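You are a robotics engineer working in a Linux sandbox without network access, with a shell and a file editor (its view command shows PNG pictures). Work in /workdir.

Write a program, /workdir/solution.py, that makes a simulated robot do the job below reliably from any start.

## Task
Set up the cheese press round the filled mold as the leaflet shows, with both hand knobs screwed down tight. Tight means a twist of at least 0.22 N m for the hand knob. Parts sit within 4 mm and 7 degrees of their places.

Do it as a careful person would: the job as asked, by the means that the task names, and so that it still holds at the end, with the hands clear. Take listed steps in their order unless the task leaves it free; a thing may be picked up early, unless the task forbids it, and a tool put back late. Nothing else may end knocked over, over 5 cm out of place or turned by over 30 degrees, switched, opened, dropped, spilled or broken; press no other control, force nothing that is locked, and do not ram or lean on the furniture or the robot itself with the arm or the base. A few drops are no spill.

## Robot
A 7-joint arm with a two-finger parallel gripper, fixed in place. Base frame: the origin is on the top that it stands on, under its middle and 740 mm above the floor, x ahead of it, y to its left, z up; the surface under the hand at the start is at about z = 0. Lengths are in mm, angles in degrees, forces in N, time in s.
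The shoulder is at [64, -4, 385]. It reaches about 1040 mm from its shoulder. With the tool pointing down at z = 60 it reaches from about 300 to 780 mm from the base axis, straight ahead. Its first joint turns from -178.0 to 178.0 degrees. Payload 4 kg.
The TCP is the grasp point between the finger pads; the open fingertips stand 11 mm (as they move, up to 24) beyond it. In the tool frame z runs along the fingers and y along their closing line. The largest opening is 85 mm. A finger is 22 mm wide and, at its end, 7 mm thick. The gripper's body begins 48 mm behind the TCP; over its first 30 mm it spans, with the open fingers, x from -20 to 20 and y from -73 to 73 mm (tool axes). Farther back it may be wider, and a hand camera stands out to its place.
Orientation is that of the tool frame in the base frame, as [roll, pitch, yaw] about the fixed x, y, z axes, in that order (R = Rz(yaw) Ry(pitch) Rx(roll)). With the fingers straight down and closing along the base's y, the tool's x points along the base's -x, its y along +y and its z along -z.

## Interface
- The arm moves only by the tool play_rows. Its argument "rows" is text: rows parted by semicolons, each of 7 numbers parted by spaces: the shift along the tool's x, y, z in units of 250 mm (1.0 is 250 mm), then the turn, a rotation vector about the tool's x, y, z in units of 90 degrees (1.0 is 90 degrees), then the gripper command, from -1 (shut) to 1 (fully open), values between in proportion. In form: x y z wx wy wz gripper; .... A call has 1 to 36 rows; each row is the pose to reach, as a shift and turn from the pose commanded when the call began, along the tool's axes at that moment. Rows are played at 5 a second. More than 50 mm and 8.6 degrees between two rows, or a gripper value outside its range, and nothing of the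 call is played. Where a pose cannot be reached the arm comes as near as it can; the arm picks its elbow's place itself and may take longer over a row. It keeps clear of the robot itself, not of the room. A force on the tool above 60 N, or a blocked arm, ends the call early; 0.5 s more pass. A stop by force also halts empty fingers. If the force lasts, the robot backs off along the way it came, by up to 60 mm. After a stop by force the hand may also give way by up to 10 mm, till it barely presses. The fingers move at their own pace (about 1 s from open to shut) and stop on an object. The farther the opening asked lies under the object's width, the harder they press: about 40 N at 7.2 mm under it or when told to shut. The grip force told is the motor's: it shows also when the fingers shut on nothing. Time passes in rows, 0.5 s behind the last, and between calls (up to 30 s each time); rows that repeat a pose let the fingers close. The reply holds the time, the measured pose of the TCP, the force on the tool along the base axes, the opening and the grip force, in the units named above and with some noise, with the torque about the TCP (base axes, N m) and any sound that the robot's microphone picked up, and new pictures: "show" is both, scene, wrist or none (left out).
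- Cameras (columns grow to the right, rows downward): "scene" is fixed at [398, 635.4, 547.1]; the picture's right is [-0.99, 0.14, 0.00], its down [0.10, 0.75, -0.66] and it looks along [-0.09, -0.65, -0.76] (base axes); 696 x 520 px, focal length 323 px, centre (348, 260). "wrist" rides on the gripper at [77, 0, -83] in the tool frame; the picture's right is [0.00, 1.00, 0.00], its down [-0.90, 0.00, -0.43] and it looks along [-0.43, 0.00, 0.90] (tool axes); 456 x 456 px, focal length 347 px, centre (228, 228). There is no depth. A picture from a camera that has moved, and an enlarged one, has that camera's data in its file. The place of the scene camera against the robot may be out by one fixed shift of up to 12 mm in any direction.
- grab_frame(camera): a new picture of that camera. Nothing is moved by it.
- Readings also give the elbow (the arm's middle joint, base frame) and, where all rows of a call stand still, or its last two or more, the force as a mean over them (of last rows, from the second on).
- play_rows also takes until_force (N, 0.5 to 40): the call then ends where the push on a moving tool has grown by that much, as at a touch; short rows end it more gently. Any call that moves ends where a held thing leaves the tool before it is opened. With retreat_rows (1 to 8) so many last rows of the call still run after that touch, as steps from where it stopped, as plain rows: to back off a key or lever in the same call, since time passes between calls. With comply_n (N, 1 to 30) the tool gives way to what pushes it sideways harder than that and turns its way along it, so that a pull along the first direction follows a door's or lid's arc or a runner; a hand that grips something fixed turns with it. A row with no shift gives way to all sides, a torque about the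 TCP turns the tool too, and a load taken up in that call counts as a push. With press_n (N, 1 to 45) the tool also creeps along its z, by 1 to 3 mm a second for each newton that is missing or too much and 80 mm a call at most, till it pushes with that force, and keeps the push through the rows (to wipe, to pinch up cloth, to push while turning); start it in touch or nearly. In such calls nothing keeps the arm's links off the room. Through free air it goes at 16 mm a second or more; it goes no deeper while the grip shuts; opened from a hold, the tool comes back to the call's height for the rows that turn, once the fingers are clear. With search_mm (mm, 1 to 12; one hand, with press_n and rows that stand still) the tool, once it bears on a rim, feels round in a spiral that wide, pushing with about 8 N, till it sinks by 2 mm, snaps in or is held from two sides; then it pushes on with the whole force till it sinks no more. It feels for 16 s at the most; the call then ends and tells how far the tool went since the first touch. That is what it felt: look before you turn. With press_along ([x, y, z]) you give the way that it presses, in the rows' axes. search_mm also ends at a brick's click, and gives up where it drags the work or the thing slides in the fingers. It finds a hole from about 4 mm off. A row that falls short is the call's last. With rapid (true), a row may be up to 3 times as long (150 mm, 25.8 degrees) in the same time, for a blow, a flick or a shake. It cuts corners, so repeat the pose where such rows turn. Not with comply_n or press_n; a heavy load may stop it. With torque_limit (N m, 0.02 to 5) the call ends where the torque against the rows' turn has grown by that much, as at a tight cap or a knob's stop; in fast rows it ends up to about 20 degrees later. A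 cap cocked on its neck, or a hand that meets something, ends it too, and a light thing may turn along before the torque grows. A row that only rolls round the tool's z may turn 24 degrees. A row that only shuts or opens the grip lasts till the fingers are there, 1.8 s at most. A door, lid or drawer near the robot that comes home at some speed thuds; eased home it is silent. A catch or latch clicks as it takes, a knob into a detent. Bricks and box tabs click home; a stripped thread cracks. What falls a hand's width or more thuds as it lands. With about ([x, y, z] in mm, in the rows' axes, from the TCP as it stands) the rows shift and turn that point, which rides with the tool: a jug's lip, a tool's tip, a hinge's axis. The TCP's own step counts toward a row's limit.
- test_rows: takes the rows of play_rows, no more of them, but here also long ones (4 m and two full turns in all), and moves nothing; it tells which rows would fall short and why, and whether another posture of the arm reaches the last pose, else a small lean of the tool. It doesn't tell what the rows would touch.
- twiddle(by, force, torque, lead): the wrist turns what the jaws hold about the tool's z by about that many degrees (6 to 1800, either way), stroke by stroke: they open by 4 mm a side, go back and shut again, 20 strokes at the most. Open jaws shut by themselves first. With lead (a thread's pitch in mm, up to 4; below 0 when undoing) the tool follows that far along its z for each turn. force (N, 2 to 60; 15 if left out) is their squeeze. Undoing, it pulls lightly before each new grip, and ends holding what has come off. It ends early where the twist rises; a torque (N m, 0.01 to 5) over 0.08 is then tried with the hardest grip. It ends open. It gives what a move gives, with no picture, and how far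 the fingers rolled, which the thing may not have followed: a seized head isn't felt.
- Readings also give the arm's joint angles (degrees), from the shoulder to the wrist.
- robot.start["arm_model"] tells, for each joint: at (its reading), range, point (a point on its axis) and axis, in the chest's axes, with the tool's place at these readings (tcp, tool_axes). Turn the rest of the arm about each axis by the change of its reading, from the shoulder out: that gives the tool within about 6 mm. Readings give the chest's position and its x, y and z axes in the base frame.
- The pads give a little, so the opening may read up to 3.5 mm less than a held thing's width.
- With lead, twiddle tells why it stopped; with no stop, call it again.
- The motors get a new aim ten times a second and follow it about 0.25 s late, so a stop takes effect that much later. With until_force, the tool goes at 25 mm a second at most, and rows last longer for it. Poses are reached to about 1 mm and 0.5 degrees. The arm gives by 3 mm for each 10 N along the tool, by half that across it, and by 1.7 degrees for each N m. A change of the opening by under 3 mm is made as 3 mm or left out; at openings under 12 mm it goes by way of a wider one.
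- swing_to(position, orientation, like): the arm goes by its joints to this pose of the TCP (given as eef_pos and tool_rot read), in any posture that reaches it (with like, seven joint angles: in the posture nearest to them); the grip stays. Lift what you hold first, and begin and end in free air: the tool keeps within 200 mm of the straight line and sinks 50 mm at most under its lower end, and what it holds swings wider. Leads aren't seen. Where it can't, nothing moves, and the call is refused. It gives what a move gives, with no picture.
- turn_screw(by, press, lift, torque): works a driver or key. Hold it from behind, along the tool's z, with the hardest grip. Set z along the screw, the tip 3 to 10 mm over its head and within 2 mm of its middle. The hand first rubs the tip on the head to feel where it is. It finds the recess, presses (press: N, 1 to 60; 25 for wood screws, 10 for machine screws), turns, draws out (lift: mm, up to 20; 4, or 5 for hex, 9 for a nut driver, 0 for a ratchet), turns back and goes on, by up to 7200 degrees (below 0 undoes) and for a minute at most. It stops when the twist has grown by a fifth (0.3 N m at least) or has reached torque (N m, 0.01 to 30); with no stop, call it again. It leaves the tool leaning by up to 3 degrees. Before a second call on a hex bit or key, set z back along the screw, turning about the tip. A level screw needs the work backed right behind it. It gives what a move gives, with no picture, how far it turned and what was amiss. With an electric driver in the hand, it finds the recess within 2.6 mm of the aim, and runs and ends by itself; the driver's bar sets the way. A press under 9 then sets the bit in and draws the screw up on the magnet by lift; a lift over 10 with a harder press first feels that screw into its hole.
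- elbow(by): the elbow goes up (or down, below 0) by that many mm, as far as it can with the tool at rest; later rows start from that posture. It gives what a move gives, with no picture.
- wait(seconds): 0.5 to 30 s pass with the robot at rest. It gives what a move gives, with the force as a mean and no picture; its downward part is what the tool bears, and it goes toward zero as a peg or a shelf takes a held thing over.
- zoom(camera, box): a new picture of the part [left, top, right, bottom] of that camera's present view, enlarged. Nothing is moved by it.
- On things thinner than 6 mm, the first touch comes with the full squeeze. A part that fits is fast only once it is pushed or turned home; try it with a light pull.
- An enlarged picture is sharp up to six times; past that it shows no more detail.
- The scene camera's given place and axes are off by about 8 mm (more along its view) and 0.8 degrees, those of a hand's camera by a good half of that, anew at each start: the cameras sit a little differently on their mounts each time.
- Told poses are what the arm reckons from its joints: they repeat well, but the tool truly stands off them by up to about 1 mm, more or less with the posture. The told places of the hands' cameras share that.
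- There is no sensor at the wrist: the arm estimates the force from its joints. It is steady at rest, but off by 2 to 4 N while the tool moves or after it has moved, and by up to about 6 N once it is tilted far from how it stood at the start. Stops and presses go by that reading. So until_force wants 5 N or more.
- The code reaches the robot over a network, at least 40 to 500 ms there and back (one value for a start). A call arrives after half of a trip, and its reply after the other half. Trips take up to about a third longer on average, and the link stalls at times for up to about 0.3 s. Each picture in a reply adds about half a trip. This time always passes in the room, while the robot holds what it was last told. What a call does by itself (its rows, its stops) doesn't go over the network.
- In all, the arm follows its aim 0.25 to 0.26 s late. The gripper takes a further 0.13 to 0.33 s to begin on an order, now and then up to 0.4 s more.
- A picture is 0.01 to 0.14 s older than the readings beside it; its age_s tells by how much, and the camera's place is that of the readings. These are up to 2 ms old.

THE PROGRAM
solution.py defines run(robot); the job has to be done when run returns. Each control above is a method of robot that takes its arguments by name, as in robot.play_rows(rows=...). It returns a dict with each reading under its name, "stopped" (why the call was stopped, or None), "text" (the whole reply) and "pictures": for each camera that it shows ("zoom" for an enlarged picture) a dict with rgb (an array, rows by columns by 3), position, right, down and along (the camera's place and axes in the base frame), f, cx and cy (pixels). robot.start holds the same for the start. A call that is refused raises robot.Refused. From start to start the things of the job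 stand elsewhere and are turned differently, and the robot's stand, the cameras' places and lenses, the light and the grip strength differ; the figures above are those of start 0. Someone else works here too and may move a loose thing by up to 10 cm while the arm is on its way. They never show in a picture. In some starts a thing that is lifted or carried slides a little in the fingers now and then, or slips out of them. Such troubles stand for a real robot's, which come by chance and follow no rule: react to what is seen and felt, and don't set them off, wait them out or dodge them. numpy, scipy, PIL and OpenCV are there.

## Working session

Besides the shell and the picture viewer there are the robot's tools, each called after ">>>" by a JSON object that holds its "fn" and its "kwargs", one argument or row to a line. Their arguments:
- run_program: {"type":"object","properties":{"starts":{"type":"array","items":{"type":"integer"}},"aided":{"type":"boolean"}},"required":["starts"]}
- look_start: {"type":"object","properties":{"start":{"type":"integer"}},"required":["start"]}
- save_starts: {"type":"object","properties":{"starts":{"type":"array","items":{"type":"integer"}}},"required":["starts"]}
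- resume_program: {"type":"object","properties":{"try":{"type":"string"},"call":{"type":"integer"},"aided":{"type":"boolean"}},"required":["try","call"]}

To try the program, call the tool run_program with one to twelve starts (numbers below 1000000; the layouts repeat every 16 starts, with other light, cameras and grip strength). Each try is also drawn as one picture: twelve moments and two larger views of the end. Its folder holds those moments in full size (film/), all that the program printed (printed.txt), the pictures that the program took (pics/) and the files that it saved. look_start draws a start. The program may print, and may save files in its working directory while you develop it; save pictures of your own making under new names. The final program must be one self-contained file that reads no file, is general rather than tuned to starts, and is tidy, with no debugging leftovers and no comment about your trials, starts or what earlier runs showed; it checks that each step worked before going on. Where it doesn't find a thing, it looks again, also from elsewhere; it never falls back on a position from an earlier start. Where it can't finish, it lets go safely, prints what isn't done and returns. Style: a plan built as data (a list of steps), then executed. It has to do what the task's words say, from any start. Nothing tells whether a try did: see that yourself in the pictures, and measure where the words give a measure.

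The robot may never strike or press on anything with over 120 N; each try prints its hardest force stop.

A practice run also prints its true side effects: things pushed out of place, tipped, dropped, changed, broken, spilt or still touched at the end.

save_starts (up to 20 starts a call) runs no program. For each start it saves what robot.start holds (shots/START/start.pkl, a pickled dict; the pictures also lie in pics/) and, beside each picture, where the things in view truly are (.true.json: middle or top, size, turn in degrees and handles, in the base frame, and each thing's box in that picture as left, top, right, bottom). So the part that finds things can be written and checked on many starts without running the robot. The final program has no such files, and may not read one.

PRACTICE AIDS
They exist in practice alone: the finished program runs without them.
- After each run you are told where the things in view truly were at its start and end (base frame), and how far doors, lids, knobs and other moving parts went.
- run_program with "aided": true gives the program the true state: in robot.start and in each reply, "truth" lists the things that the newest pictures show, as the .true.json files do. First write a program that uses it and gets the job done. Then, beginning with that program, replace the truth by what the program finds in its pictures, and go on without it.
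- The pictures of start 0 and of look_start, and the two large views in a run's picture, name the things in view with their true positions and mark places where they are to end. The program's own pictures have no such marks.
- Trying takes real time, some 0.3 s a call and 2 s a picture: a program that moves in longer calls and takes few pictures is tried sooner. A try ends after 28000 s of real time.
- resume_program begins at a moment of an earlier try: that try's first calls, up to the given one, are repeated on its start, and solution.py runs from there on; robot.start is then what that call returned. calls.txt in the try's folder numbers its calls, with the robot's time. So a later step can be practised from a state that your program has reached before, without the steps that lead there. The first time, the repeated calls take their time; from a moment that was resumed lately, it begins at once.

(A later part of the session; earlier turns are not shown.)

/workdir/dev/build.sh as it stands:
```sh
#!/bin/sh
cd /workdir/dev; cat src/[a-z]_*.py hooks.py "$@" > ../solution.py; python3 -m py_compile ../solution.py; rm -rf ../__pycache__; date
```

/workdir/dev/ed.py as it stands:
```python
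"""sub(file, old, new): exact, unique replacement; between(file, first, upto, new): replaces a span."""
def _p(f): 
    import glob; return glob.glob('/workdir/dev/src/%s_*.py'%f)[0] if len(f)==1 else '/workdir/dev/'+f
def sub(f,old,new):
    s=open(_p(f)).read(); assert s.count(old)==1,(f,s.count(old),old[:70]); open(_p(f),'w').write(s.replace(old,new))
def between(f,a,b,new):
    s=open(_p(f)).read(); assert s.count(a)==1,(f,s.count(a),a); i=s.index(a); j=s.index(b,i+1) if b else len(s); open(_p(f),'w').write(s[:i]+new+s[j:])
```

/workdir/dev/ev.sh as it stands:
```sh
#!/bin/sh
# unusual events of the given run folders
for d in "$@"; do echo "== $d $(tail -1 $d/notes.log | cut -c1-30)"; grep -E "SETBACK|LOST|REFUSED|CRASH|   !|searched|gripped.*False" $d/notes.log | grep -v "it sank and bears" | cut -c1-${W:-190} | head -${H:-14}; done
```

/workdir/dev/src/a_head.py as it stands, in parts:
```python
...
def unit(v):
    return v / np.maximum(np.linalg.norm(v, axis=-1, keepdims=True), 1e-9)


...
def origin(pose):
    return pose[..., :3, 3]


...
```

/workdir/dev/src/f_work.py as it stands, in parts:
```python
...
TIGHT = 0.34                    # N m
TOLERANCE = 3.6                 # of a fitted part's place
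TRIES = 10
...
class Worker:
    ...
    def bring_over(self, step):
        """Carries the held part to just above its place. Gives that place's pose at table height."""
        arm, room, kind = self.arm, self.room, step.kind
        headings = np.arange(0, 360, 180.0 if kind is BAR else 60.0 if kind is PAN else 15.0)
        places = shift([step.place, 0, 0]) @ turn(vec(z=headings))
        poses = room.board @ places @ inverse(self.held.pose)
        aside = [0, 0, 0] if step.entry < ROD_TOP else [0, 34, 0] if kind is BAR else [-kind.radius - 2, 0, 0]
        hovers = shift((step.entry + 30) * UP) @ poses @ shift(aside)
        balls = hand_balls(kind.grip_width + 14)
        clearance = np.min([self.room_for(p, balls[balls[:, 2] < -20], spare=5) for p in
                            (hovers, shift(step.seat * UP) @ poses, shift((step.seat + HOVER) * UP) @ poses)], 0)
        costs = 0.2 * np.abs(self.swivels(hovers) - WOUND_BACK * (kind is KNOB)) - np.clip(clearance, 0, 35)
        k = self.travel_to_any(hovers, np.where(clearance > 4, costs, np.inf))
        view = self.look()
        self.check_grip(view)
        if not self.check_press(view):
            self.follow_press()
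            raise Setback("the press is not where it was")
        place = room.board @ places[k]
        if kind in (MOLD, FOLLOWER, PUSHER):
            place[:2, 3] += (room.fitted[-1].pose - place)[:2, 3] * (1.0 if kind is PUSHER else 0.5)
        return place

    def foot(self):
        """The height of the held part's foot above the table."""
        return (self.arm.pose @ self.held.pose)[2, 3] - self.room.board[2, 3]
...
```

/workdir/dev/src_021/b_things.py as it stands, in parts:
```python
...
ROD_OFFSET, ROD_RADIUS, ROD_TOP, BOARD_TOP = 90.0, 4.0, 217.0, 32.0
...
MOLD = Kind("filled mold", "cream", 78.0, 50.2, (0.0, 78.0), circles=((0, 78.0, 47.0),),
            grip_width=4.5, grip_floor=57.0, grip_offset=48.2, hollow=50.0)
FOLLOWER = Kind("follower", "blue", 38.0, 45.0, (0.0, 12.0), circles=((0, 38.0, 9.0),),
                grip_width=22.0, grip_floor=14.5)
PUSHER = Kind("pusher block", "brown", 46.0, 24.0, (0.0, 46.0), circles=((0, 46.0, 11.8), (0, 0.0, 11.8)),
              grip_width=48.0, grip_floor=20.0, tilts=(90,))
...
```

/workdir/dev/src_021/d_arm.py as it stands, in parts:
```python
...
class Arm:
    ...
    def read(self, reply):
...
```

```bash
cd /workdir/dev; cat > t_off.py <<'EOF'
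import pickle,sys,glob,numpy as np
np.set_printoptions(precision=1,suppress=True,linewidth=200,sign=' ')
N=['cheese press base','whey pan','filled cheese mold','follower','pusher block']
A=[]
for d in sorted(sum([glob.glob('../runs/%s*'%a) for a in sys.argv[1:]],[])):
    try: r=pickle.load(open(d+'/rec.pkl','rb'))
    except Exception: continue
    S={}; cur=[None]*5
    for x in r:
        if not x['truth'] or x['board'] is None: continue
        b=x['board'][:2,3]; nf=len(x['fitted'])+(x['by'].startswith('inspect'))
        for i,n in enumerate(N):
            t=[t for t in x['truth'] if t['name']==n and np.hypot(*(np.array(t['centre'][:2])-b))<15]
            if t and i<=nf: cur[i]=np.array(t[0]['centre'][:2])
        if nf>=4 and all(c is not None for c in cur):
            R=x['board'][:2,:2]
            S[min(nf,11) if not x['by'].startswith('take_knob') else 12]=(np.array(cur[1:])-cur[0])@R
    if 12 not in S or 4 not in S: continue
    k9=max(k for k in S if k<=9)
    rad=(x['board'][:2,3]/np.linalg.norm(x['board'][:2,3]))@R
    A.append((S[4],S[k9],S[12]))
    print(d[8:].ljust(13),rad,'placed',S[4].ravel(),'| end',S[12].ravel(),'max %.1f'%np.linalg.norm(S[12],axis=1).max())
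A=np.array(A); print('mean',A.mean(0).reshape(3,-1),'\nsd',A.std(0).reshape(3,-1))
EOF
python3 t_off.py 021 022 015
```

```text
015_start48   [ 0.7  0.7] placed [ 1. -1. -1. -1.  0.  0.  1.  1.] | end [ 1. -1.  0. -1.  1.  0.  1.  1.] max 1.4
015_start49   [-0.8  0.6] placed [ 0.  0.  0.  0. -1.  0.  0.  0.] | end [ 0.  0.  0.  0.  1. -0.  1. -0.] max 1.0
015_start50   [ 0.2  1. ] placed [ 2.1 -0.7  1.4 -0.   0.7  0.7  0.7  0.7] | end [ 1.4 -0.   0.   0.  -0.7  0.7 -0.7  0.7] max 1.4
015_start51   [-0.1  1. ] placed [ 0.  1. -1.  1.  0.  1.  1. -0.] | end [ 0.  1. -1.  1.  1. -0.  1. -0.] max 1.4
015_start52   [ 0.7  0.7] placed [-0.7  0.7 -0.7  0.7  0.7  0.7 -0.   1.4] | end [-1.4  1.4 -0.7  0.7 -0.   1.4 -0.   2.8] max 2.8
015_start53   [-0.1  1. ] placed [ 0.  1. -1.  1.  0.  1. -1.  1.] | end [ 0.  0. -2.  1. -1.  1. -1.  1.] max 2.2
015_start54   [-0.7  0.7] placed [ 0.  1.  1. -0.  0.  1.  0.  1.] | end [ 0.  1.  1.  2.  0.  1.  1.  1.] max 2.2
015_start55   [ 0.5  0.9] placed [ 0.   0.  -1.4 -0.  -0.7  0.7 -0.7  0.7] | end [ 0.   0.  -1.4 -0.  -1.4  1.4 -2.1  0.7] max 2.2
015_start58   [ 0.5  0.9] placed [-1. -1. -1. -1. -0.  1. -0.  1.] | end [-1. -1. -1. -1. -0.  1. -0.  1.] max 1.4
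015_start61   [-0.9  0.4] placed [-1.4  0.  -0.7 -0.7 -0.7  0.7 -1.4  1.4] | end [-1.4 -0.  -0.7 -0.7 -1.4  1.4 -1.4  1.4] max 2.0
015_start63   [ 0.2  1. ] placed [ 0.7  0.7  0.   0.  -0.7  0.7 -0.7  0.7] | end [ 1.4  1.4  0.7  0.7  0.7  0.7  1.4  1.4] max 2.0
021_start80   [ 0.7  0.7] placed [ 0.  0. -1.  1. -1.  1.  0.  1.] | end [-1.  1. -1.  1. -1.  1. -2.  2.] max 2.8
021_start81   [-0.8  0.6] placed [-1. -1.  0.  0.  0.  0. -0.  1.] | end [-1. -0. -0.  1. -0.  1.  1.  1.] max 1.4
021_start82   [ 0.2  1. ] placed [ 2.1  0.7  0.7  0.7  1.4  1.4  0.7  2.1] | end [ 2.1  0.7  0.7  0.7  1.4  1.4  2.1  2.1] max 3.0
021_start83   [-0.1  1. ] placed [-1.  1. -2.  1. -1.  1. -1.  1.] | end [-1.  1. -2.  1. -2.  1. -2.  1.] max 2.2
021_start84   [ 0.7  0.7] placed [ 0.   0.  -0.  -1.4  0.   0.   0.   0. ] | end [-1.4  0.  -0.7 -0.7  0.   0.  -0.7  0.7] max 1.4
021_start85   [-0.1  1. ] placed [ 0.  0. -0. -1. -1. -1. -1. -1.] | end [ 0.  0. -0. -1. -1. -1. -0. -1.] max 1.4
021_start86   [-0.7  0.7] placed [-1. -1. -2. -0. -1.  1. -1.  1.] | end [-1. -0. -2.  1. -1.  3. -1.  3.] max 3.2
021_start87   [ 0.5  0.8] placed [ 2.1 -0.7  2.1 -0.7  1.4 -0.   1.4 -0. ] | end [ 2.8 -0.   2.8 -1.4  2.1 -0.7  2.1  0.7] max 3.2
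021_start88   [ 0.6  0.8] placed [ 0.7 -0.7  0.7  0.7  0.7  2.1  0.7  2.1] | end [ 0.7 -0.7  0.7  0.7  0.7  2.1  0.7  2.1] max 2.2
021_start89   [ 0.3  0.9] placed [-1.4  1.4 -0.7  2.1 -0.7  2.1 -1.4  2.8] | end [-1.4  1.4 -0.7  2.1 -1.4  2.8 -1.4  2.8] max 3.2
021_start90   [ 0.5  0.9] placed [-1.  1.  0.  0.  0.  1.  0.  2.] | end [-1.  1.  0.  0.  0.  1.  0.  2.] max 2.0
021_start91   [-0.9  0.4] placed [ 0.  1. -0. -1. -1.  0. -1.  0.] | end [ 1.  1.  1. -1.  0.  0.  0.  1.] max 1.4
022_start100  [ 0.7  0.7] placed [ 0.7 -0.7 -0.7  0.7  0.   1.4  0.   1.4] | end [ 0.   1.4 -0.7  2.1  0.   2.8  0.   2.8] max 2.8
022_start101  [-0.1  1. ] placed [-2.  1. -1. -0. -1.  2. -1.  2.] | end [-1.  1. -1.  2. -0.  2. -0.  2.] max 2.2
022_start102  [-0.7  0.7] placed [-1. -0. -1.  1. -0.  2.  1.  2.] | end [-0.   1.  -0.   3.   0.9  4.   0.9  5. ] max 5.1
022_start103  [ 0.5  0.9] placed [-0.7 -0.7  0.  -1.4  0.7  0.7  0.7  0.7] | end [ 0.   0.   0.7 -0.7  0.7  0.7  0.7  2.1] max 2.2
022_start92   [ 0.2  1. ] placed [ 0.   1.4  0.   1.4  0.7  2.1  0.7  2.1] | end [ 0.   1.4  0.7  0.7  0.7  2.1  0.7  2.1] max 2.2
022_start93   [-0.9  0.4] placed [-1.4 -0.  -1.4 -1.4 -2.8 -0.  -2.8  1.4] | end [-0.7  0.7 -1.4 -0.  -2.8  1.4 -2.8  1.4] max 3.2
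022_start94   [ 0.8  0.6] placed [ 1. -0.  2. -0.  3.  1.  3.  1.] | end [ 1. -0.  2. -0.  3.  1.  3.  1.] max 3.2
022_start95   [ 0.2  1. ] placed [ 2.8 -0.   2.1  2.1  1.4  2.8  1.4  2.8] | end [ 1.4 -0.   1.4  1.4  1.4  2.8  1.4  2.8] max 3.2
022_start96   [ 0.7  0.7] placed [ 1.  0.  0.  0.  1.  1.  1.  1.] | end [ 1.  0.  0.  0.  1.  1.  2.  1.] max 2.2
022_start97   [-0.8  0.6] placed [-1.  0. -1.  0. -1.  1. -2.  1.] | end [-1.  0. -1.  0. -1.  0. -1.  1.] max 1.4
022_start98   [ 0.2  1. ] placed [ 2.8 -0.   2.1  0.7  1.4  1.4  1.4  1.4] | end [ 2.8 -0.   2.1  0.7  1.4  1.4  2.1  2.1] max 3.0
022_start99   [-0.1  1. ] placed [-1.  1. -2.  1. -2.  1. -2.  1.] | end [-1.  1. -2.  1. -1.  1. -1.  2.] max 2.2
mean [[ 0.   0.2 -0.2  0.2 -0.1  0.9 -0.1  1.1]
 [ 0.   0.2 -0.2  0.2 -0.   0.9  0.2  1.3]
 [ 0.   0.4 -0.2  0.5  0.   1.2  0.1  1.5]] 
sd [[ 1.2  0.7  1.1  0.9  1.1  0.8  1.2  0.8]
 [ 1.2  0.7  1.1  0.9  1.2  0.8  1.4  0.9]
 [ 1.2  0.7  1.2  1.   1.2  1.1  1.4  1.1]]
```

```bash
cd /workdir/dev; cat > t_off2.py <<'EOF'
import pickle,sys,glob,re,numpy as np
from collections import defaultdict
np.set_printoptions(precision=2,suppress=True,linewidth=200,sign=' ')
N=['whey pan','filled cheese mold','follower','pusher block']
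A=defaultdict(list)
def nums(s): return [np.array(g.split(),float) for g in re.findall(r'\[([-\d. e]+)\]',s)]
for d in sorted(sum([glob.glob('../runs/%s*'%a) for a in sys.argv[1:]],[])):
    try: r=pickle.load(open(d+'/rec.pkl','rb'))
    except Exception: continue
    L=open(d+'/notes.log').read().split('\n')
    base=[t['centre'] for x in r[:20] for t in x['truth'] or [] if t['name']=='cheese press base']
    if not base: continue
    base=np.array(base[0][:2]); u=base-[0,0]; u/=np.linalg.norm(u); R=np.array([u,[-u[1],u[0]]]).T
    for j,x in enumerate(r[:-1]):
        k=len(x['fitted'])
        if x['by'].startswith('inspect') and k<4 and len(r[j+1]['fitted'])==k+1:
            t=[t for t in x['truth'] if t['name']==N[k]]
            if not t: continue
            true=np.array(t[0]['centre'][:2])
            low=[l for l in L if ' p%d] lowered'%(x['n']-1) in l]; up=[l for l in L if ' p%d] lined'%(x['n']-1) in l]; pl=[l for l in L if ' p%d] placed'%x['n'] in l]
            if len(low)!=1: continue
            drift=nums(low[0])[0]; seen=r[j+1]['fitted'][-1][1][:2,3]; P=nums(pl[0]); letgo=seen-P[1][:2]
            b0=x['board'][:2,3]; b1=r[j+1]['board'][:2,3]
            A[N[k]].append([(true-base)@R,(b0-base)@R,(letgo-drift-b0)@R,nums(up[0])[0][:2]@R,drift@R,(true-letgo)@R,(seen-true)@R,(b1-base)@R,(seen-b1-(true-base))@R])
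print('            true-base, board err, aim-board, lined, drift, true-letgo, seen-true, board err after, rel. seen err')
for k,a in A.items():
    a=np.array(a); print(k,len(a)); print(' mean',a.mean(0).ravel()); print(' sd  ',a.std(0).ravel())
EOF
python3 t_off2.py 021 022 015 018
```

```text
            true-base, board err, aim-board, lined, drift, true-letgo, seen-true, board err after, rel. seen err
whey pan 45
 mean [ 0.37 -0.12 -0.04 -0.05  0.01 -0.05 -0.    0.    0.24  0.03  0.17 -0.05 -0.43  0.23 -0.12  0.1  -0.3   0.13]
 sd   [ 0.71  1.2   0.68  0.61  0.21  0.25  0.29  0.28  0.33  0.29  0.79  1.02  1.06  0.98  0.76  0.65  1.05  0.98]
filled cheese mold 45
 mean [ 0.34  0.11 -0.2   0.11  0.09  0.03 -0.07 -0.04  0.14 -0.09  0.3   0.05 -0.2  -0.04 -0.17 -0.01 -0.03 -0.03]
 sd   [ 0.92  1.05  0.73  0.66  0.39  0.48  0.25  0.26  0.4   0.43  0.57  0.77  0.62  0.74  0.69  0.64  0.49  0.53]
follower 45
 mean [ 0.65  0.03 -0.08  0.08  0.14 -0.01  0.01 -0.02  0.19  0.06  0.41 -0.1   0.08  0.12 -0.06  0.08  0.14  0.04]
 sd   [ 0.81  0.69  0.55  0.57  0.41  0.43  0.26  0.29  0.38  0.33  0.61  0.61  0.62  0.51  0.54  0.53  0.56  0.4 ]
pusher block 45
 mean [ 1.25  0.17 -0.16  0.04  0.92  0.1  -0.01  0.09  0.29  0.05  0.2  -0.02 -0.01 -0.01 -0.1   0.03  0.09 -0.04]
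 sd   [ 0.87  0.84  0.56  0.53  0.5   0.58  0.28  0.24  0.42  0.29  0.48  0.56  0.41  0.5   0.6   0.51  0.5   0.45]
```

```bash
cd /workdir/dev; python3 - <<'EOF'
from ed import *
sub('f', '''        if kind in (MOLD, FOLLOWER, PUSHER):
            place[:2, 3] += (room.fitted[-1].pose - place)[:2, 3] * (1.0 if kind is PUSHER else 0.5)
        return place
''', '''        if kind in (MOLD, FOLLOWER, PUSHER):
            place[:2, 3] += 0.5 * (room.fitted[-1].pose - place)[:2, 3]
        if step.entry < ROD_TOP:
            place[:2, 3] -= CREEP * unit((origin(place) - arm.shoulder)[:2])
        return place
''')
sub('f', '''TOLERANCE = 3.6 ''', '''CREEP = 0.65                    # how far the hand gives way outwards as it sets a part down
TOLERANCE = 3.6 ''')
EOF
sh build.sh; cd ../runs;  W=150 H=30 sh ../dev/ev.sh 022_* | grep -v "False\|way was cut\|held thing left"
```

```text
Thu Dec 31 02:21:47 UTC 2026
== 022_start100 [879 c314 p62] cpu 22.45
[84 c50 p14] LOST filled mold [615.89 120.11  73.76]
== 022_start101 [891 c304 p57] cpu 20.3
[210 c112 p27] searched 141.55 [-0.84 -1.9 ]
== 022_start102 [975 c323 p63] cpu 23.77
[266 c143 p34] searched 143.38 [-2.21  0.87]
[305 c164 p38] searched 160.88 [0.13 1.32]
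[390 c203 p46]    ! ['mean force: [-0.88, -0.44, 5.84]', 'the tool went since the first touch: [-1.2, 1.4, -2.5]']
[390 c203 p46] searched 188.82 [-1.81  2.16]
[430 c223 p50] searched 190.92 [-1.11  1.28]
== 022_start103 [913 c319 p66] cpu 28.1
== 022_start92 [850 c274 p54] cpu 19.89
[211 c116 p28] searched 144.01 [-1.47  0.74]
== 022_start93 [1006 c325 p66] cpu 21.87
[243 c126 p31] searched 143.47 [-0.53 -0.47]
[351 c176 p42]    ! ['mean force: [-1.74, -0.64, 6.66]', 'the tool went since the first touch: [0.8, -2.1, -2.7]']
[351 c176 p42] searched 156.67 [ 1.22 -1.86]
[413 c209 p49] searched 191.71 [-0.5  -1.28]
== 022_start94 [977 c351 p70] cpu 26.44
[390 c223 p51] searched 191.31 [-0.82  0.1 ]
== 022_start95 [912 c303 p61] cpu 24.47
== 022_start96 [916 c283 p58] cpu 23.85
== 022_start97 [903 c315 p62] cpu 21.53
== 022_start98 [1072 c366 p76] cpu 27.51
[58 c32 p11] SETBACK the whey pan is not between the fingers
[64 c37 p12] SETBACK the whey pan is not where it was
[204 c113 p29] SETBACK the pusher block is not where it was
[471 c252 p60] SETBACK the hand knob did not come up
[473 c253 p60] LOST hand knob [275.21 453.    24.61]
== 022_start99 [833 c287 p56] cpu 20.41
```

>>> {"fn": "run_program", "kwargs": {
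  "starts": [104,105,106,107,108,109,110,111,114,118,134,116],
  "aided": true
}}

```text
start 104: the program ran to its end; ended at 887 s after 312 calls; force stops 0; side effects: none; picture: runs/023_start104/film.png
truly, at the start (base frame, mm): whey pan middle [169.0, 229.0, 10.0], turned 118.0 degrees; filled cheese mold middle [447.0, 294.0, 39.0], turned 76.0 degrees; follower middle [547.0, -123.0, 19.0], turned -174.0 degrees; pusher block middle [532.0, 116.0, 23.0], turned 58.0 degrees; pressure bar middle [715.0, -78.0, 9.0], turned 110.0 degrees; press spring middle [409.0, -155.0, 17.0], turned 98.0 degrees; thrust collar middle [382.0, -265.0, 6.0], turned -131.0 degrees; press spring middle [278.0, -70.0, 17.0], turned 162.0 degrees; thrust collar middle [486.0, -327.0, 6.0], turned -104.0 degrees; hand knob middle [59.0, 310.0, 12.0], turned 37.0 degrees; hand knob middle [244.0, 378.0, 12.0], turned 35.0 degrees; cheese press base middle [376.0, 62.0, 108.0], turned -45.0 degrees
truly, at the end (base frame, mm): whey pan middle [376.0, 62.0, 43.0], turned 17.0 degrees; filled cheese mold middle [375.0, 61.0, 75.0], turned 2.0 degrees; follower middle [375.0, 63.0, 105.0], turned -144.0 degrees; pusher block middle [375.0, 63.0, 121.0], turned 43.0 degrees; pressure bar middle [376.0, 63.0, 153.0], turned 135.0 degrees; press spring middle [439.0, -1.0, 179.0], turned 117.0 degrees; thrust collar middle [313.0, 127.0, 202.0], turned -64.0 degrees; press spring middle [312.0, 125.0, 180.0], turned -152.0 degrees; thrust collar middle [440.0, -1.0, 201.0], turned -68.0 degrees; hand knob middle [313.0, 126.0, 219.0], turned 6.0 degrees; hand knob middle [440.0, -1.0, 218.0], turned 129.0 degrees; cheese press base middle [376.0, 62.0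, 108.0], turned -45.0 degrees
The cheese press is set up and both hand knobs are tight.

start 105: the program ran to its end; ended at 845 s after 291 calls; force stops 0; side effects: none; picture: runs/023_start105/film.png
truly, at the start (base frame, mm): whey pan middle [166.0, 364.0, 10.0], turned -22.0 degrees; filled cheese mold middle [351.0, 519.0, 39.0], turned 164.0 degrees; follower middle [360.0, -128.0, 19.0], turned -164.0 degrees; pusher block middle [220.0, 14.0, 23.0], turned -14.0 degrees; pressure bar middle [699.0, -53.0, 9.0], turned 153.0 degrees; press spring middle [499.0, -81.0, 17.0], turned -98.0 degrees; thrust collar middle [565.0, 147.0, 6.0], turned -27.0 degrees; press spring middle [491.0, 279.0, 17.0], turned 175.0 degrees; thrust collar middle [592.0, -151.0, 6.0], turned 123.0 degrees; hand knob middle [-65.0, 401.0, 12.0], turned -49.0 degrees; hand knob middle [437.0, 309.0, 12.0], turned 130.0 degrees
truly, at the end (base frame, mm): whey pan middle [340.0, 170.0, 43.0], turned -167.0 degrees; filled cheese mold middle [340.0, 169.0, 75.0], turned 66.0 degrees; follower middle [339.0, 169.0, 105.0], turned -126.0 degrees; pusher block middle [339.0, 169.0, 121.0], turned -29.0 degrees; pressure bar middle [341.0, 169.0, 153.0], turned 135.0 degrees; press spring middle [276.0, 233.0, 179.0], turned -45.0 degrees; thrust collar middle [277.0, 232.0, 202.0], turned 3.0 degrees; press spring middle [404.0, 105.0, 179.0], turned 175.0 degrees; thrust collar middle [404.0, 105.0, 202.0], turned 162.0 degrees; hand knob middle [404.0, 105.0, 219.0], turned 131.0 degrees; hand knob middle [277.0, 232.0, 219.0], turned 66.0 degrees; cheese press base middle [341.0, 168.0, 108.0], turned -45.0 degrees
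The cheese press is set up and both hand knobs are tight.

start 106: the program ran to its end; ended at 921 s after 308 calls; force stops 0; side effects: none; picture: runs/023_start106/film.png
truly, at the start (base frame, mm): whey pan middle [172.0, -306.0, 10.0], turned 14.0 degrees; filled cheese mold middle [576.0, -181.0, 39.0], turned 167.0 degrees; follower middle [197.0, -473.0, 19.0], turned -13.0 degrees; pusher block middle [167.0, -661.0, 23.0], turned 10.0 degrees; pressure bar middle [407.0, -607.0, 9.0], turned -53.0 degrees; press spring middle [420.0, -421.0, 17.0], turned 133.0 degrees; thrust collar middle [310.0, -429.0, 6.0], turned -91.0 degrees; press spring middle [431.0, -463.0, 17.0], turned -158.0 degrees; thrust collar middle [290.0, -513.0, 6.0], turned -60.0 degrees; hand knob middle [311.0, -53.0, 12.0], turned 19.0 degrees; hand knob middle [315.0, 181.0, 12.0], turned 47.0 degrees
truly, at the end (base frame, mm): whey pan middle [361.0, -220.0, 43.0], turned -32.0 degrees; filled cheese mold middle [361.0, -222.0, 75.0], turned 107.0 degrees; follower middle [360.0, -221.0, 105.0], turned 33.0 degrees; pusher block middle [360.0, -221.0, 121.0], turned 48.0 degrees; pressure bar middle [361.0, -221.0, 153.0], turned -90.0 degrees; press spring middle [361.0, -131.0, 180.0], turned 153.0 degrees; thrust collar middle [361.0, -132.0, 202.0], turned -62.0 degrees; press spring middle [360.0, -311.0, 179.0], turned -153.0 degrees; thrust collar middle [361.0, -312.0, 202.0], turned 23.0 degrees; hand knob middle [360.0, -312.0, 219.0], turned 128.0 degrees; hand knob middle [360.0, -132.0, 219.0], turned -9.0 degrees; cheese press base middle [360.0, -222.0, 108.0], turned -90.0 degrees
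The cheese press is set up and both hand knobs are tight.

start 107: the program ran to its end; ended at 860 s after 333 calls; force stops 0; side effects: none; picture: runs/023_start107/film.png
truly, at the start (base frame, mm): whey pan middle [766.0, -122.0, 10.0], turned -155.0 degrees; filled cheese mold middle [563.0, -478.0, 39.0], turned -146.0 degrees; follower middle [305.0, -29.0, 19.0], turned -179.0 degrees; pusher block middle [538.0, -84.0, 23.0], turned 53.0 degrees; pressure bar middle [296.0, -404.0, 9.0], turned 179.0 degrees; press spring middle [480.0, -145.0, 17.0], turned 113.0 degrees; thrust collar middle [138.0, -321.0, 6.0], turned -130.0 degrees; press spring middle [144.0, -420.0, 17.0], turned 116.0 degrees; thrust collar middle [278.0, -121.0, 6.0], turned 150.0 degrees; hand knob middle [926.0, -280.0, 12.0], turned -154.0 degrees; hand knob middle [806.0, -449.0, 12.0], turned -42.0 degrees; cheese press base middle [528.0, -260.0, 108.0], turned -180.0 degrees
truly, at the end (base frame, mm): whey pan middle [529.0, -260.0, 43.0], turned -120.0 degrees; filled cheese mold middle [528.0, -259.0, 76.0], turned -109.0 degrees; follower middle [528.0, -260.0, 106.0], turned 144.0 degrees; pusher block middle [528.0, -261.0, 122.0], turned 15.0 degrees; pressure bar middle [528.0, -261.0, 153.0], turned -180.0 degrees; press spring middle [438.0, -260.0, 179.0], turned -4.0 degrees; thrust collar middle [438.0, -261.0, 202.0], turned -84.0 degrees; press spring middle [617.0, -260.0, 180.0], turned 157.0 degrees; thrust collar middle [618.0, -260.0, 202.0], turned 150.0 degrees; hand knob middle [618.0, -260.0, 219.0], turned -99.0 degrees; hand knob middle [438.0, -260.0, 219.0], turned -149.0 degrees; cheese press base middle [528.0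, -260.0, 108.0], turned 180.0 degrees
The cheese press is set up and both hand knobs are tight.

start 108: the program ran to its end; ended at 846 s after 293 calls; force stops 0; side effects: none; picture: runs/023_start108/film.png
truly, at the start (base frame, mm): whey pan middle [55.0, 340.0, 10.0], turned -78.0 degrees; filled cheese mold middle [315.0, 444.0, 39.0], turned -34.0 degrees; follower middle [508.0, 83.0, 19.0], turned 106.0 degrees; pusher block middle [393.0, -8.0, 23.0], turned -149.0 degrees; pressure bar middle [681.0, -95.0, 9.0], turned 153.0 degrees; press spring middle [666.0, 47.0, 17.0], turned 68.0 degrees; thrust collar middle [502.0, -49.0, 6.0], turned -120.0 degrees; press spring middle [581.0, 181.0, 17.0], turned 42.0 degrees; thrust collar middle [347.0, -169.0, 6.0], turned 130.0 degrees; hand knob middle [-43.0, 456.0, 12.0], turned 77.0 degrees; hand knob middle [160.0, 528.0, 12.0], turned 139.0 degrees; cheese press base middle [305.0, 204.0, 108.0], turned -45.0 degrees; cheese press leaflet middle [741.0, 217.0, 133.0], turned -45.0 degrees
truly, at the end (base frame, mm): whey pan middle [305.0, 204.0, 43.0], turned 135.0 degrees; filled cheese mold middle [305.0, 204.0, 75.0], turned -131.0 degrees; follower middle [306.0, 205.0, 105.0], turned 114.0 degrees; pusher block middle [306.0, 204.0, 121.0], turned -148.0 degrees; pressure bar middle [306.0, 204.0, 153.0], turned 135.0 degrees; press spring middle [242.0, 266.0, 180.0], turned 127.0 degrees; thrust collar middle [242.0, 268.0, 202.0], turned -53.0 degrees; press spring middle [368.0, 139.0, 179.0], turned 69.0 degrees; thrust collar middle [370.0, 140.0, 202.0], turned -168.0 degrees; hand knob middle [242.0, 267.0, 219.0], turned 38.0 degrees; hand knob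 middle [369.0, 140.0, 219.0], turned -64.0 degrees; cheese press base middle [305.0, 204.0, 108.0], turned -45.0 degrees
The cheese press is set up and both hand knobs are tight.

start 109: the program ran to its end; ended at 925 s after 341 calls; force stops 0; side effects: none; picture: runs/023_start109/film.png
truly, at the start (base frame, mm): whey pan middle [504.0, 423.0, 10.0], turned -149.0 degrees; filled cheese mold middle [735.0, 126.0, 39.0], turned -60.0 degrees; follower middle [305.0, 167.0, 19.0], turned -130.0 degrees; pusher block middle [168.0, -32.0, 23.0], turned 128.0 degrees; pressure bar middle [383.0, -135.0, 9.0], turned 61.0 degrees; press spring middle [168.0, 201.0, 17.0], turned -167.0 degrees; thrust collar middle [303.0, -52.0, 6.0], turned 179.0 degrees; press spring middle [598.0, 40.0, 17.0], turned -168.0 degrees; thrust collar middle [532.0, -42.0, 6.0], turned -130.0 degrees; hand knob middle [912.0, 445.0, 12.0], turned -135.0 degrees; hand knob middle [699.0, 334.0, 12.0], turned -5.0 degrees; cheese press base middle [557.0, 189.0, 108.0], turned -135.0 degrees; cheese press leaflet middle [563.0, -267.0, 133.0], turned -135.0 degrees
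truly, at the end (base frame, mm): whey pan middle [557.0, 189.0, 43.0], turned -132.0 degrees; filled cheese mold middle [558.0, 191.0, 76.0], turned -30.0 degrees; follower middle [558.0, 189.0, 105.0], turned -167.0 degrees; pusher block middle [558.0, 188.0, 121.0], turned 144.0 degrees; pressure bar middle [558.0, 189.0, 153.0], turned 45.0 degrees; press spring middle [619.0, 252.0, 180.0], turned -175.0 degrees; thrust collar middle [494.0, 125.0, 201.0], turned -150.0 degrees; press spring middle [493.0, 126.0, 179.0], turned -164.0 degrees; thrust collar middle [621.0, 254.0, 202.0], turned -94.0 degrees; hand knob middle [621.0, 253.0, 219.0], turned -69.0 degrees; hand knob middle [494.0, 126.0, 218.0], turned -158.0 degrees; cheese press base middle [557.0, 189.0, 108.0], turned -135.0 degrees
The cheese press is set up and both hand knobs are tight.

start 110: the program ran to its end; ended at 887 s after 330 calls; force stops 0; side effects: none; picture: runs/023_start110/film.png
truly, at the start (base frame, mm): whey pan middle [227.0, 532.0, 10.0], turned 52.0 degrees; filled cheese mold middle [396.0, 507.0, 39.0], turned 13.0 degrees; follower middle [470.0, 91.0, 19.0], turned -122.0 degrees; pusher block middle [731.0, 240.0, 23.0], turned -135.0 degrees; pressure bar middle [621.0, 442.0, 9.0], turned -178.0 degrees; press spring middle [578.0, 310.0, 17.0], turned -21.0 degrees; thrust collar middle [659.0, 99.0, 6.0], turned 93.0 degrees; press spring middle [841.0, 264.0, 17.0], turned 172.0 degrees; thrust collar middle [687.0, 49.0, 6.0], turned 75.0 degrees; hand knob middle [22.0, 234.0, 12.0], turned -150.0 degrees; hand knob middle [60.0, 380.0, 12.0], turned 55.0 degrees; cheese press base middle [422.0, 310.0, 108.0], turned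 0.0 degrees
truly, at the end (base frame, mm): whey pan middle [423.0, 309.0, 42.0], turned 1.0 degrees; filled cheese mold middle [423.0, 309.0, 75.0], turned -40.0 degrees; follower middle [423.0, 310.0, 105.0], turned -93.0 degrees; pusher block middle [423.0, 311.0, 121.0], turned -113.0 degrees; pressure bar middle [423.0, 311.0, 153.0], turned -180.0 degrees; press spring middle [512.0, 311.0, 179.0], turned -58.0 degrees; press spring middle [334.0, 311.0, 180.0], turned -161.0 degrees; thrust collar middle [512.0, 311.0, 201.0], turned 98.0 degrees; hand knob middle [512.0, 310.0, 218.0], turned -60.0 degrees; hand knob middle [332.0, 310.0, 219.0], turned 46.0 degrees; cheese press base middle [422.0, 310.0, 108.0], turned 0.0 degrees
The cheese press is set up and both hand knobs are tight.

start 111: the program ran to its end; ended at 862 s after 300 calls; force stops 0; side effects: none; picture: runs/023_start111/film.png
truly, at the start (base frame, mm): whey pan middle [52.0, 295.0, 10.0], turned -26.0 degrees; filled cheese mold middle [190.0, 576.0, 39.0], turned -53.0 degrees; follower middle [356.0, -32.0, 19.0], turned 46.0 degrees; pusher block middle [172.0, 8.0, 23.0], turned 56.0 degrees; pressure bar middle [402.0, -181.0, 9.0], turned 19.0 degrees; press spring middle [439.0, 42.0, 17.0], turned 6.0 degrees; thrust collar middle [417.0, 279.0, 6.0], turned 123.0 degrees; press spring middle [625.0, 36.0, 17.0], turned 28.0 degrees; thrust collar middle [514.0, 136.0, 6.0], turned -64.0 degrees; hand knob middle [119.0, 499.0, 12.0], turned 135.0 degrees; hand knob middle [150.0, 382.0, 12.0], turned -91.0 degrees
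truly, at the end (base frame, mm): whey pan middle [305.0, 203.0, 43.0], turned -169.0 degrees; filled cheese mold middle [306.0, 203.0, 75.0], turned -166.0 degrees; follower middle [306.0, 204.0, 105.0], turned 98.0 degrees; pusher block middle [305.0, 205.0, 121.0], turned 41.0 degrees; pressure bar middle [306.0, 204.0, 153.0], turned -45.0 degrees; press spring middle [368.0, 140.0, 179.0], turned 28.0 degrees; hand knob middle [369.0, 140.0, 219.0], turned -47.0 degrees; hand knob middle [242.0, 267.0, 219.0], turned -126.0 degrees; cheese press base middle [305.0, 203.0, 108.0], turned -45.0 degrees
The cheese press is set up and both hand knobs are tight.

start 114: the program ran to its end; ended at 864 s after 303 calls; force stops 0; side effects: none; picture: runs/023_start114/film.png
truly, at the start (base frame, mm): whey pan middle [91.0, 406.0, 10.0], turned -51.0 degrees; filled cheese mold middle [225.0, 623.0, 39.0], turned -47.0 degrees; follower middle [359.0, -80.0, 19.0], turned -28.0 degrees; pusher block middle [259.0, 40.0, 23.0], turned 81.0 degrees; pressure bar middle [418.0, 304.0, 9.0], turned 120.0 degrees; press spring middle [175.0, 86.0, 17.0], turned 138.0 degrees; thrust collar middle [549.0, -33.0, 6.0], turned -136.0 degrees; press spring middle [528.0, 118.0, 17.0], turned 19.0 degrees; thrust collar middle [697.0, 56.0, 6.0], turned -96.0 degrees; hand knob middle [276.0, 453.0, 12.0], turned -119.0 degrees; hand knob middle [68.0, 599.0, 12.0], turned -154.0 degrees; cheese press base middle [305.0, 204.0, 108.0], turned -45.0 degrees
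truly, at the end (base frame, mm): whey pan middle [304.0, 202.0, 43.0], turned -162.0 degrees; filled cheese mold middle [303.0, 204.0, 76.0], turned -159.0 degrees; follower middle [304.0, 204.0, 105.0], turned 2.0 degrees; pusher block middle [305.0, 204.0, 121.0], turned 67.0 degrees; pressure bar middle [306.0, 205.0, 153.0], turned -45.0 degrees; press spring middle [241.0, 267.0, 180.0], turned -158.0 degrees; thrust collar middle [243.0, 268.0, 202.0], turned -76.0 degrees; press spring middle [369.0, 140.0, 179.0], turned 28.0 degrees; thrust collar middle [370.0, 140.0, 201.0], turned -73.0 degrees; hand knob middle [369.0, 140.0, 218.0], turned 37.0 degrees; hand knob middle [242.0, 267.0, 219.0], turned -146.0 degrees; cheese press base middle [305.0, 204.0, 108.0], turned -45.0 degrees
The cheese press is set up and both hand knobs are tight.

start 118: the program ran to its end; ended at 895 s after 327 calls; force stops 0; side effects: none; picture: runs/023_start118/film.png
truly, at the start (base frame, mm): whey pan middle [332.0, 558.0, 10.0], turned -105.0 degrees; filled cheese mold middle [444.0, 731.0, 39.0], turned -115.0 degrees; follower middle [304.0, 124.0, 19.0], turned 101.0 degrees; pusher block middle [216.0, -28.0, 23.0], turned -17.0 degrees; pressure bar middle [395.0, 6.0, 9.0], turned -164.0 degrees; press spring middle [409.0, 142.0, 17.0], turned 45.0 degrees; thrust collar middle [233.0, 339.0, 6.0], turned -36.0 degrees; press spring middle [463.0, 108.0, 17.0], turned -13.0 degrees; thrust collar middle [314.0, -133.0, 6.0], turned -98.0 degrees; hand knob middle [495.0, 461.0, 12.0], turned 85.0 degrees; hand knob middle [297.0, 695.0, 12.0], turned -135.0 degrees; cheese press base middle [360.0, 328.0, 108.0], turned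 -90.0 degrees; cheese press leaflet middle [674.0, -19.0, 133.0], turned -88.0 degrees
truly, at the end (base frame, mm): whey pan middle [361.0, 328.0, 43.0], turned -89.0 degrees; filled cheese mold middle [362.0, 328.0, 76.0], turned -123.0 degrees; follower middle [361.0, 327.0, 105.0], turned 115.0 degrees; pusher block middle [361.0, 327.0, 121.0], turned 33.0 degrees; pressure bar middle [361.0, 328.0, 153.0], turned -91.0 degrees; press spring middle [361.0, 238.0, 179.0], turned 15.0 degrees; hand knob middle [362.0, 418.0, 219.0], turned 146.0 degrees; hand knob middle [360.0, 238.0, 218.0], turned 46.0 degrees; cheese press base middle [361.0, 328.0, 108.0], turned -91.0 degrees
The cheese press is set up and both hand knobs are tight.

start 134: the program ran to its end; ended at 897 s after 324 calls; force stops 0; side effects: none; picture: runs/023_start134/film.png
truly, at the start (base frame, mm): whey pan middle [332.0, 558.0, 10.0], turned -105.0 degrees; filled cheese mold middle [444.0, 731.0, 39.0], turned -115.0 degrees; follower middle [304.0, 124.0, 19.0], turned 101.0 degrees; pusher block middle [216.0, -28.0, 23.0], turned -16.0 degrees; pressure bar middle [395.0, 6.0, 9.0], turned -164.0 degrees; press spring middle [409.0, 142.0, 17.0], turned 45.0 degrees; thrust collar middle [233.0, 339.0, 6.0], turned -36.0 degrees; press spring middle [463.0, 109.0, 17.0], turned -13.0 degrees; thrust collar middle [314.0, -133.0, 6.0], turned -98.0 degrees; hand knob middle [495.0, 461.0, 12.0], turned 85.0 degrees; hand knob middle [297.0, 695.0, 12.0], turned -135.0 degrees; cheese press base middle [360.0, 328.0, 108.0], turned -90.0 degrees; cheese press leaflet middle [674.0, -19.0, 133.0], turned -88.0 degrees
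truly, at the end (base frame, mm): whey pan middle [359.0, 329.0, 43.0], turned -88.0 degrees; filled cheese mold middle [359.0, 328.0, 75.0], turned -123.0 degrees; follower middle [360.0, 327.0, 105.0], turned 119.0 degrees; pusher block middle [360.0, 327.0, 121.0], turned 31.0 degrees; pressure bar middle [361.0, 328.0, 153.0], turned -90.0 degrees; press spring middle [361.0, 417.0, 180.0], turned 59.0 degrees; thrust collar middle [360.0, 238.0, 201.0], turned -151.0 degrees; press spring middle [359.0, 238.0, 179.0], turned 12.0 degrees; hand knob middle [360.0, 238.0, 218.0], turned -76.0 degrees; hand knob middle [360.0, 418.0, 219.0], turned -121.0 degrees; cheese press base middle [360.0, 328.0, 108.0], turned -90.0 degrees
The cheese press is set up and both hand knobs are tight.

start 116: the program ran to its end; ended at 845 s after 296 calls; force stops 0; side effects: none; picture: runs/023_start116/film.png
truly, at the start (base frame, mm): whey pan middle [370.0, 146.0, 10.0], turned 123.0 degrees; filled cheese mold middle [631.0, 149.0, 39.0], turned -176.0 degrees; follower middle [428.0, -191.0, 19.0], turned -95.0 degrees; pusher block middle [563.0, -247.0, 23.0], turned 54.0 degrees; pressure bar middle [775.0, -227.0, 9.0], turned -135.0 degrees; press spring middle [893.0, -271.0, 17.0], turned -103.0 degrees; thrust collar middle [511.0, -291.0, 6.0], turned -38.0 degrees; press spring middle [720.0, -86.0, 17.0], turned 91.0 degrees; thrust collar middle [648.0, -127.0, 6.0], turned 163.0 degrees; hand knob middle [311.0, 272.0, 12.0], turned 97.0 degrees; hand knob middle [151.0, 273.0, 12.0], turned 98.0 degrees
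truly, at the end (base frame, mm): whey pan middle [516.0, -8.0, 43.0], turned 12.0 degrees; filled cheese mold middle [517.0, -8.0, 75.0], turned 133.0 degrees; follower middle [516.0, -9.0, 105.0], turned -65.0 degrees; pusher block middle [517.0, -9.0, 121.0], turned 77.0 degrees; pressure bar middle [518.0, -9.0, 153.0], turned 135.0 degrees; press spring middle [453.0, 54.0, 180.0], turned -78.0 degrees; thrust collar middle [581.0, -72.0, 201.0], turned 68.0 degrees; press spring middle [580.0, -72.0, 179.0], turned 85.0 degrees; thrust collar middle [454.0, 54.0, 202.0], turned 162.0 degrees; hand knob middle [454.0, 55.0, 219.0], turned 111.0 degrees; hand knob middle [581.0, -72.0, 218.0], turned -170.0 degrees; cheese press base middle [517.0, -9.0, 108.0], turned -45.0 degrees
The cheese press is set up and both hand knobs are tight.
```

```bash
cd /workdir/dev; python3 t_off.py 023 | cut -c1-14,26-; python3 t_off2.py 023 | cut -c1-30; cd ../runs;  W=150 H=30 sh ../dev/ev.sh 023_* | grep -v "False\|way was cut\|held thing left"
```

```text
023_start104   placed [ 0.7 -0.7 -0.  -1.4 -0.7 -0.7 -0.7 -0.7] | end [ 0.   0.  -0.  -1.4 -1.4  0.  -1.4  0. ] max 1.4
023_start105   placed [-1.4  0.  -0.7  0.7 -1.4  0.  -2.1 -0.7] | end [-2.1  0.7 -1.4  0.  -2.1 -0.7 -2.1 -0.7] max 2.2
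023_start106   placed [-1.  1.  0.  0. -1.  0. -1.  0.] | end [-2.  1. -0.  1. -1. -0. -1. -0.] max 2.2
023_start107   placed [-1.  0. -0. -1.  0.  0. -1.  0.] | end [-1.  0. -0. -1.  0.  0.  0.  1.] max 1.0
023_start108   placed [ 0.   0.   0.   0.  -0.7  0.7  0.   1.4] | end [ 0.   0.   0.   0.   0.   1.4  0.7  0.7] max 1.4
023_start109   placed [ 0.   0.  -2.1 -0.7 -0.7  0.7 -0.7  0.7] | end [ 0.   0.  -2.1 -0.7 -0.7  0.7  0.   1.4] max 2.2
023_start110   placed [ 1. -1.  1. -1.  1. -0.  1. -0.] | end [ 1. -1.  1. -1.  1. -0.  1.  1.] max 1.4
023_start111   placed [ 0.   0.   0.7  0.7  0.   0.   0.   1.4] | end [ 0.   0.   0.7  0.7  0.   1.4 -0.7  2.1] max 2.2
023_start114   placed [ 1.4 -1.4 -0.7 -0.7  0.   0.   0.7  0.7] | end [ 0.7 -2.1 -1.4 -1.4 -0.7 -0.7  0.   0. ] max 2.2
023_start116   placed [-1.4  0.   0.   0.  -0.7 -0.7 -0.7 -0.7] | end [-1.4  0.  -0.7  0.7 -0.7 -0.7  0.   0. ] max 1.4
023_start118   placed [-1. -1.  0. -1.  1.  0.  1.  1.] | end [ 0.  0. -0.  1.  1.  0.  1.  0.] max 1.0
023_start134   placed [-1. -1.  0. -1.  1.  0.  1. -1.] | end [-1. -1.  0. -1.  1.  0.  1.  0.] max 1.4
mean [[-0.3 -05 -0.2  0.  -0.2  0.2]
 [-0.2 -0.3 -04  0.1 -0.2  0.5]
 [-0.5 -0.2 -03  0.1 -0.1  0.5]] 
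sd [[ 0.9  0.7 0.8  0.4  1.   0.8]
 [ 0.9  0.7  09  0.4  0.9  0.8]
 [ 1.   0.8  0   0.7  1.   0.8]]
            true-base, board e
whey pan 12
 mean [-0.13  0.3   0.26  0.04
 sd   [ 0.83  1.17  0.45  0.85
filled cheese mold 12
 mean [-0.01  0.27  0.18  0.16
 sd   [ 0.72  0.86  0.38  0.83
follower 12
 mean [-0.18  0.03  0.11  0.28
 sd   [ 0.61  0.51  0.43  0.74
pusher block 12
 mean [ 0.09  0.07  0.16  0.17
 sd   [ 1.04  0.76  0.48  0.62
== 023_start104 [887 c312 p61] cpu 28.39
[212 c124 p30] searched 148.37 [ 0.59 -1.32]
[219 c126 p30] SETBACK the pressure bar did not go down to its place
[314 c185 p42] searched 163.23 [0.8 0.4]
== 023_start105 [844 c291 p57] cpu 21.07
[546 c238 p51]    ! ["out of reach, approached as far as the arm can: row 16 (row 16: the arm would meet the robot's body; short by 10.0 mm and 3.0 de
== 023_start106 [921 c308 p63] cpu 22.89
[276 c161 p39] SETBACK the thrust collar is not between the fingers
[290 c169 p41] SETBACK the thrust collar is not where it was
[378 c215 p52] searched 190.2 [-1.39  0.29]
== 023_start107 [860 c333 p66] cpu 22.51
== 023_start108 [846 c293 p59] cpu 21.86
[140 c89 p23] SETBACK the pusher block did not come up
[142 c90 p23] LOST pusher block [392.11  -8.1   29.69]
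== 023_start109 [925 c341 p67] cpu 22.37
[236 c131 p31]    ! ['mean force: [1.83, 0.06, 5.58]', 'the tool went since the first touch: [-0.2, -0.9, -1.7]']
[236 c131 p31] searched 142.31 [ 0.13 -0.83]
== 023_start110 [887 c330 p67] cpu 26.14
[330 c211 p49] searched 191.3 [-1.63 -0.91]
== 023_start111 [862 c300 p59] cpu 20.85
[279 c168 p39] searched 159.59 [0.12 0.07]
== 023_start114 [864 c303 p60] cpu 21.67
== 023_start116 [844 c296 p59] cpu 21.24
== 023_start118 [895 c327 p63] cpu 24.37
[254 c148 p34] searched 144.23 [ 0.39 -0.74]
[355 c205 p46] searched 190.72 [-1.01 -0.16]
== 023_start134 [897 c324 p63] cpu 23.55
```

```bash
cd /workdir/runs; grep -A22 "STEP pressure bar" 023_start104/notes.log | cut -c1-150; grep -B8 -A6 "out of reach" 023_start105/notes.log | cut -c1-260
```

```text
[173 c106 p27] STEP pressure bar over both rods
[178 c109 p28] measured pressure bar 0.87 [-0.11  0.29 -0.73]
[183 c112 p29] before closing True 0.98 1.0 [-0.1  -0.29 -0.21]
[186 c114 p29] gripped pressure bar 36.1 True 0.0
[193 c118 p30] in hand pressure bar 0.92 [-0.38  0.03  2.24] [ 1.09  2.17 -0.04]
[193 c118 p30] press 0.94 [-0.07 -0.12 -0.03] [ 0.    0.   -0.02]
[198 c122 p30] lined up [-0.41 -0.02 -0.7 ] [ 0.9 -0.5  1.7]
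[204 c123 p30] lowered 151.28 [0.09 0.08] [-0.3  1.8 -0.8]
[212 c124 p30]    ! ['mean force: [-1.65, 0.07, 6.84]', 'the tool went since the first touch: [0.5, -1.6, -1.8]', 'stopped in row 2: it sank and bears
[212 c124 p30] searched 148.37 [ 0.59 -1.32]
[219 c126 p30] lifted off 236.77 [-0.3  1.  -3.2]
[219 c126 p30] SETBACK the pressure bar did not go down to its place
[221 c127 p30] elbow [-9.28 63.31  6.21] [-18.9, 19.7, -31.1, 115.9, 9.8, 49.7, -63.1]
[222 c130 p31] in hand pressure bar 0.89 [ 0.14 -0.21  3.08] [ 1.25  0.3  -0.26]
[222 c130 p31] press 0.96 [-0.12  0.28 -0.02] [ 0.    0.   -0.02]
[226 c133 p31] lined up [ 0.4   0.11 -0.44] [-1.3 -0.4 -1.5]
[233 c134 p31] lowered 145.41 [0.1  0.21] [-1.6  1.   0.8]
[236 c137 p32] press 0.91 [ 0.4  -0.14  0.03] [0.   0.   0.05]
[236 c137 p32] placed 0.9 1.0 [ 0.26  0.4  -0.29] [ 0.43 -0.22 -0.29] 0.24
[236 c137 p32] STEP spring on the first rod
[239 c140 p33] measured spring 0.97 [0.35 0.01 0.04]
[244 c143 p34] before closing True 0.41 0.92 [-0.14 -0.65 -0.1 ]
[246 c144 p34] gripped spring 17.1 False 0.0
[419 c226 p51] twiddle 720.0 213.29 None [ 0.78  0.03 29.11]
[478 c229 p51] twiddle 720.0 210.79 None [ 0.88 -0.07 28.71]
[537 c231 p51] twiddle 515.0 209.0 None [ 1.08  0.33 27.6 ]
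[540 c233 p51] elbow [ 106.71 -317.    219.74] [101.0, 61.7, 116.6, 117.3, -51.2, 98.5, -22.1]
[541 c234 p51] elbow raised [ 125.9  -260.53  143.26] [106.1, 49.1, 106.5, 117.4, -45.7, 84.8, -33.2]
[541 c234 p51] STEP hand knob screwed onto the second rod
[541 c235 p51]    test (row 8: the arm would meet the robot's body; short by 24.0 mm and 6.0 degrees; another posture of the arm reaches the last pose)
[541 c236 p51]    test (row 8: the arm would meet the robot's body; short by 24.0 mm and 6.0 degrees; another posture of the arm reaches the last pose)
[546 c238 p51]    ! ["out of reach, approached as far as the arm can: row 16 (row 16: the arm would meet the robot's body; short by 10.0 mm and 3.0 degr"]
[546 c238 p51] SETBACK the way was cut short
[547 c239 p51] elbow [191.67 -63.04  78.13] [109.7, 55.3, 56.7, 116.9, -65.5, 49.3, 8.8]
[550 c240 p51] elbow raised [ 50.56 -15.21   4.23] [84.8, 42.5, 16.9, 116.0, -27.1, 26.0, -25.6]
[554 c243 p52] measured hand knob 0.98 [1.41 0.07 0.08]
[558 c246 p53] before closing True 0.74 0.96 [0.04 0.36 0.55]
[562 c248 p53] gripped hand knob 40.3 True 0.0
```

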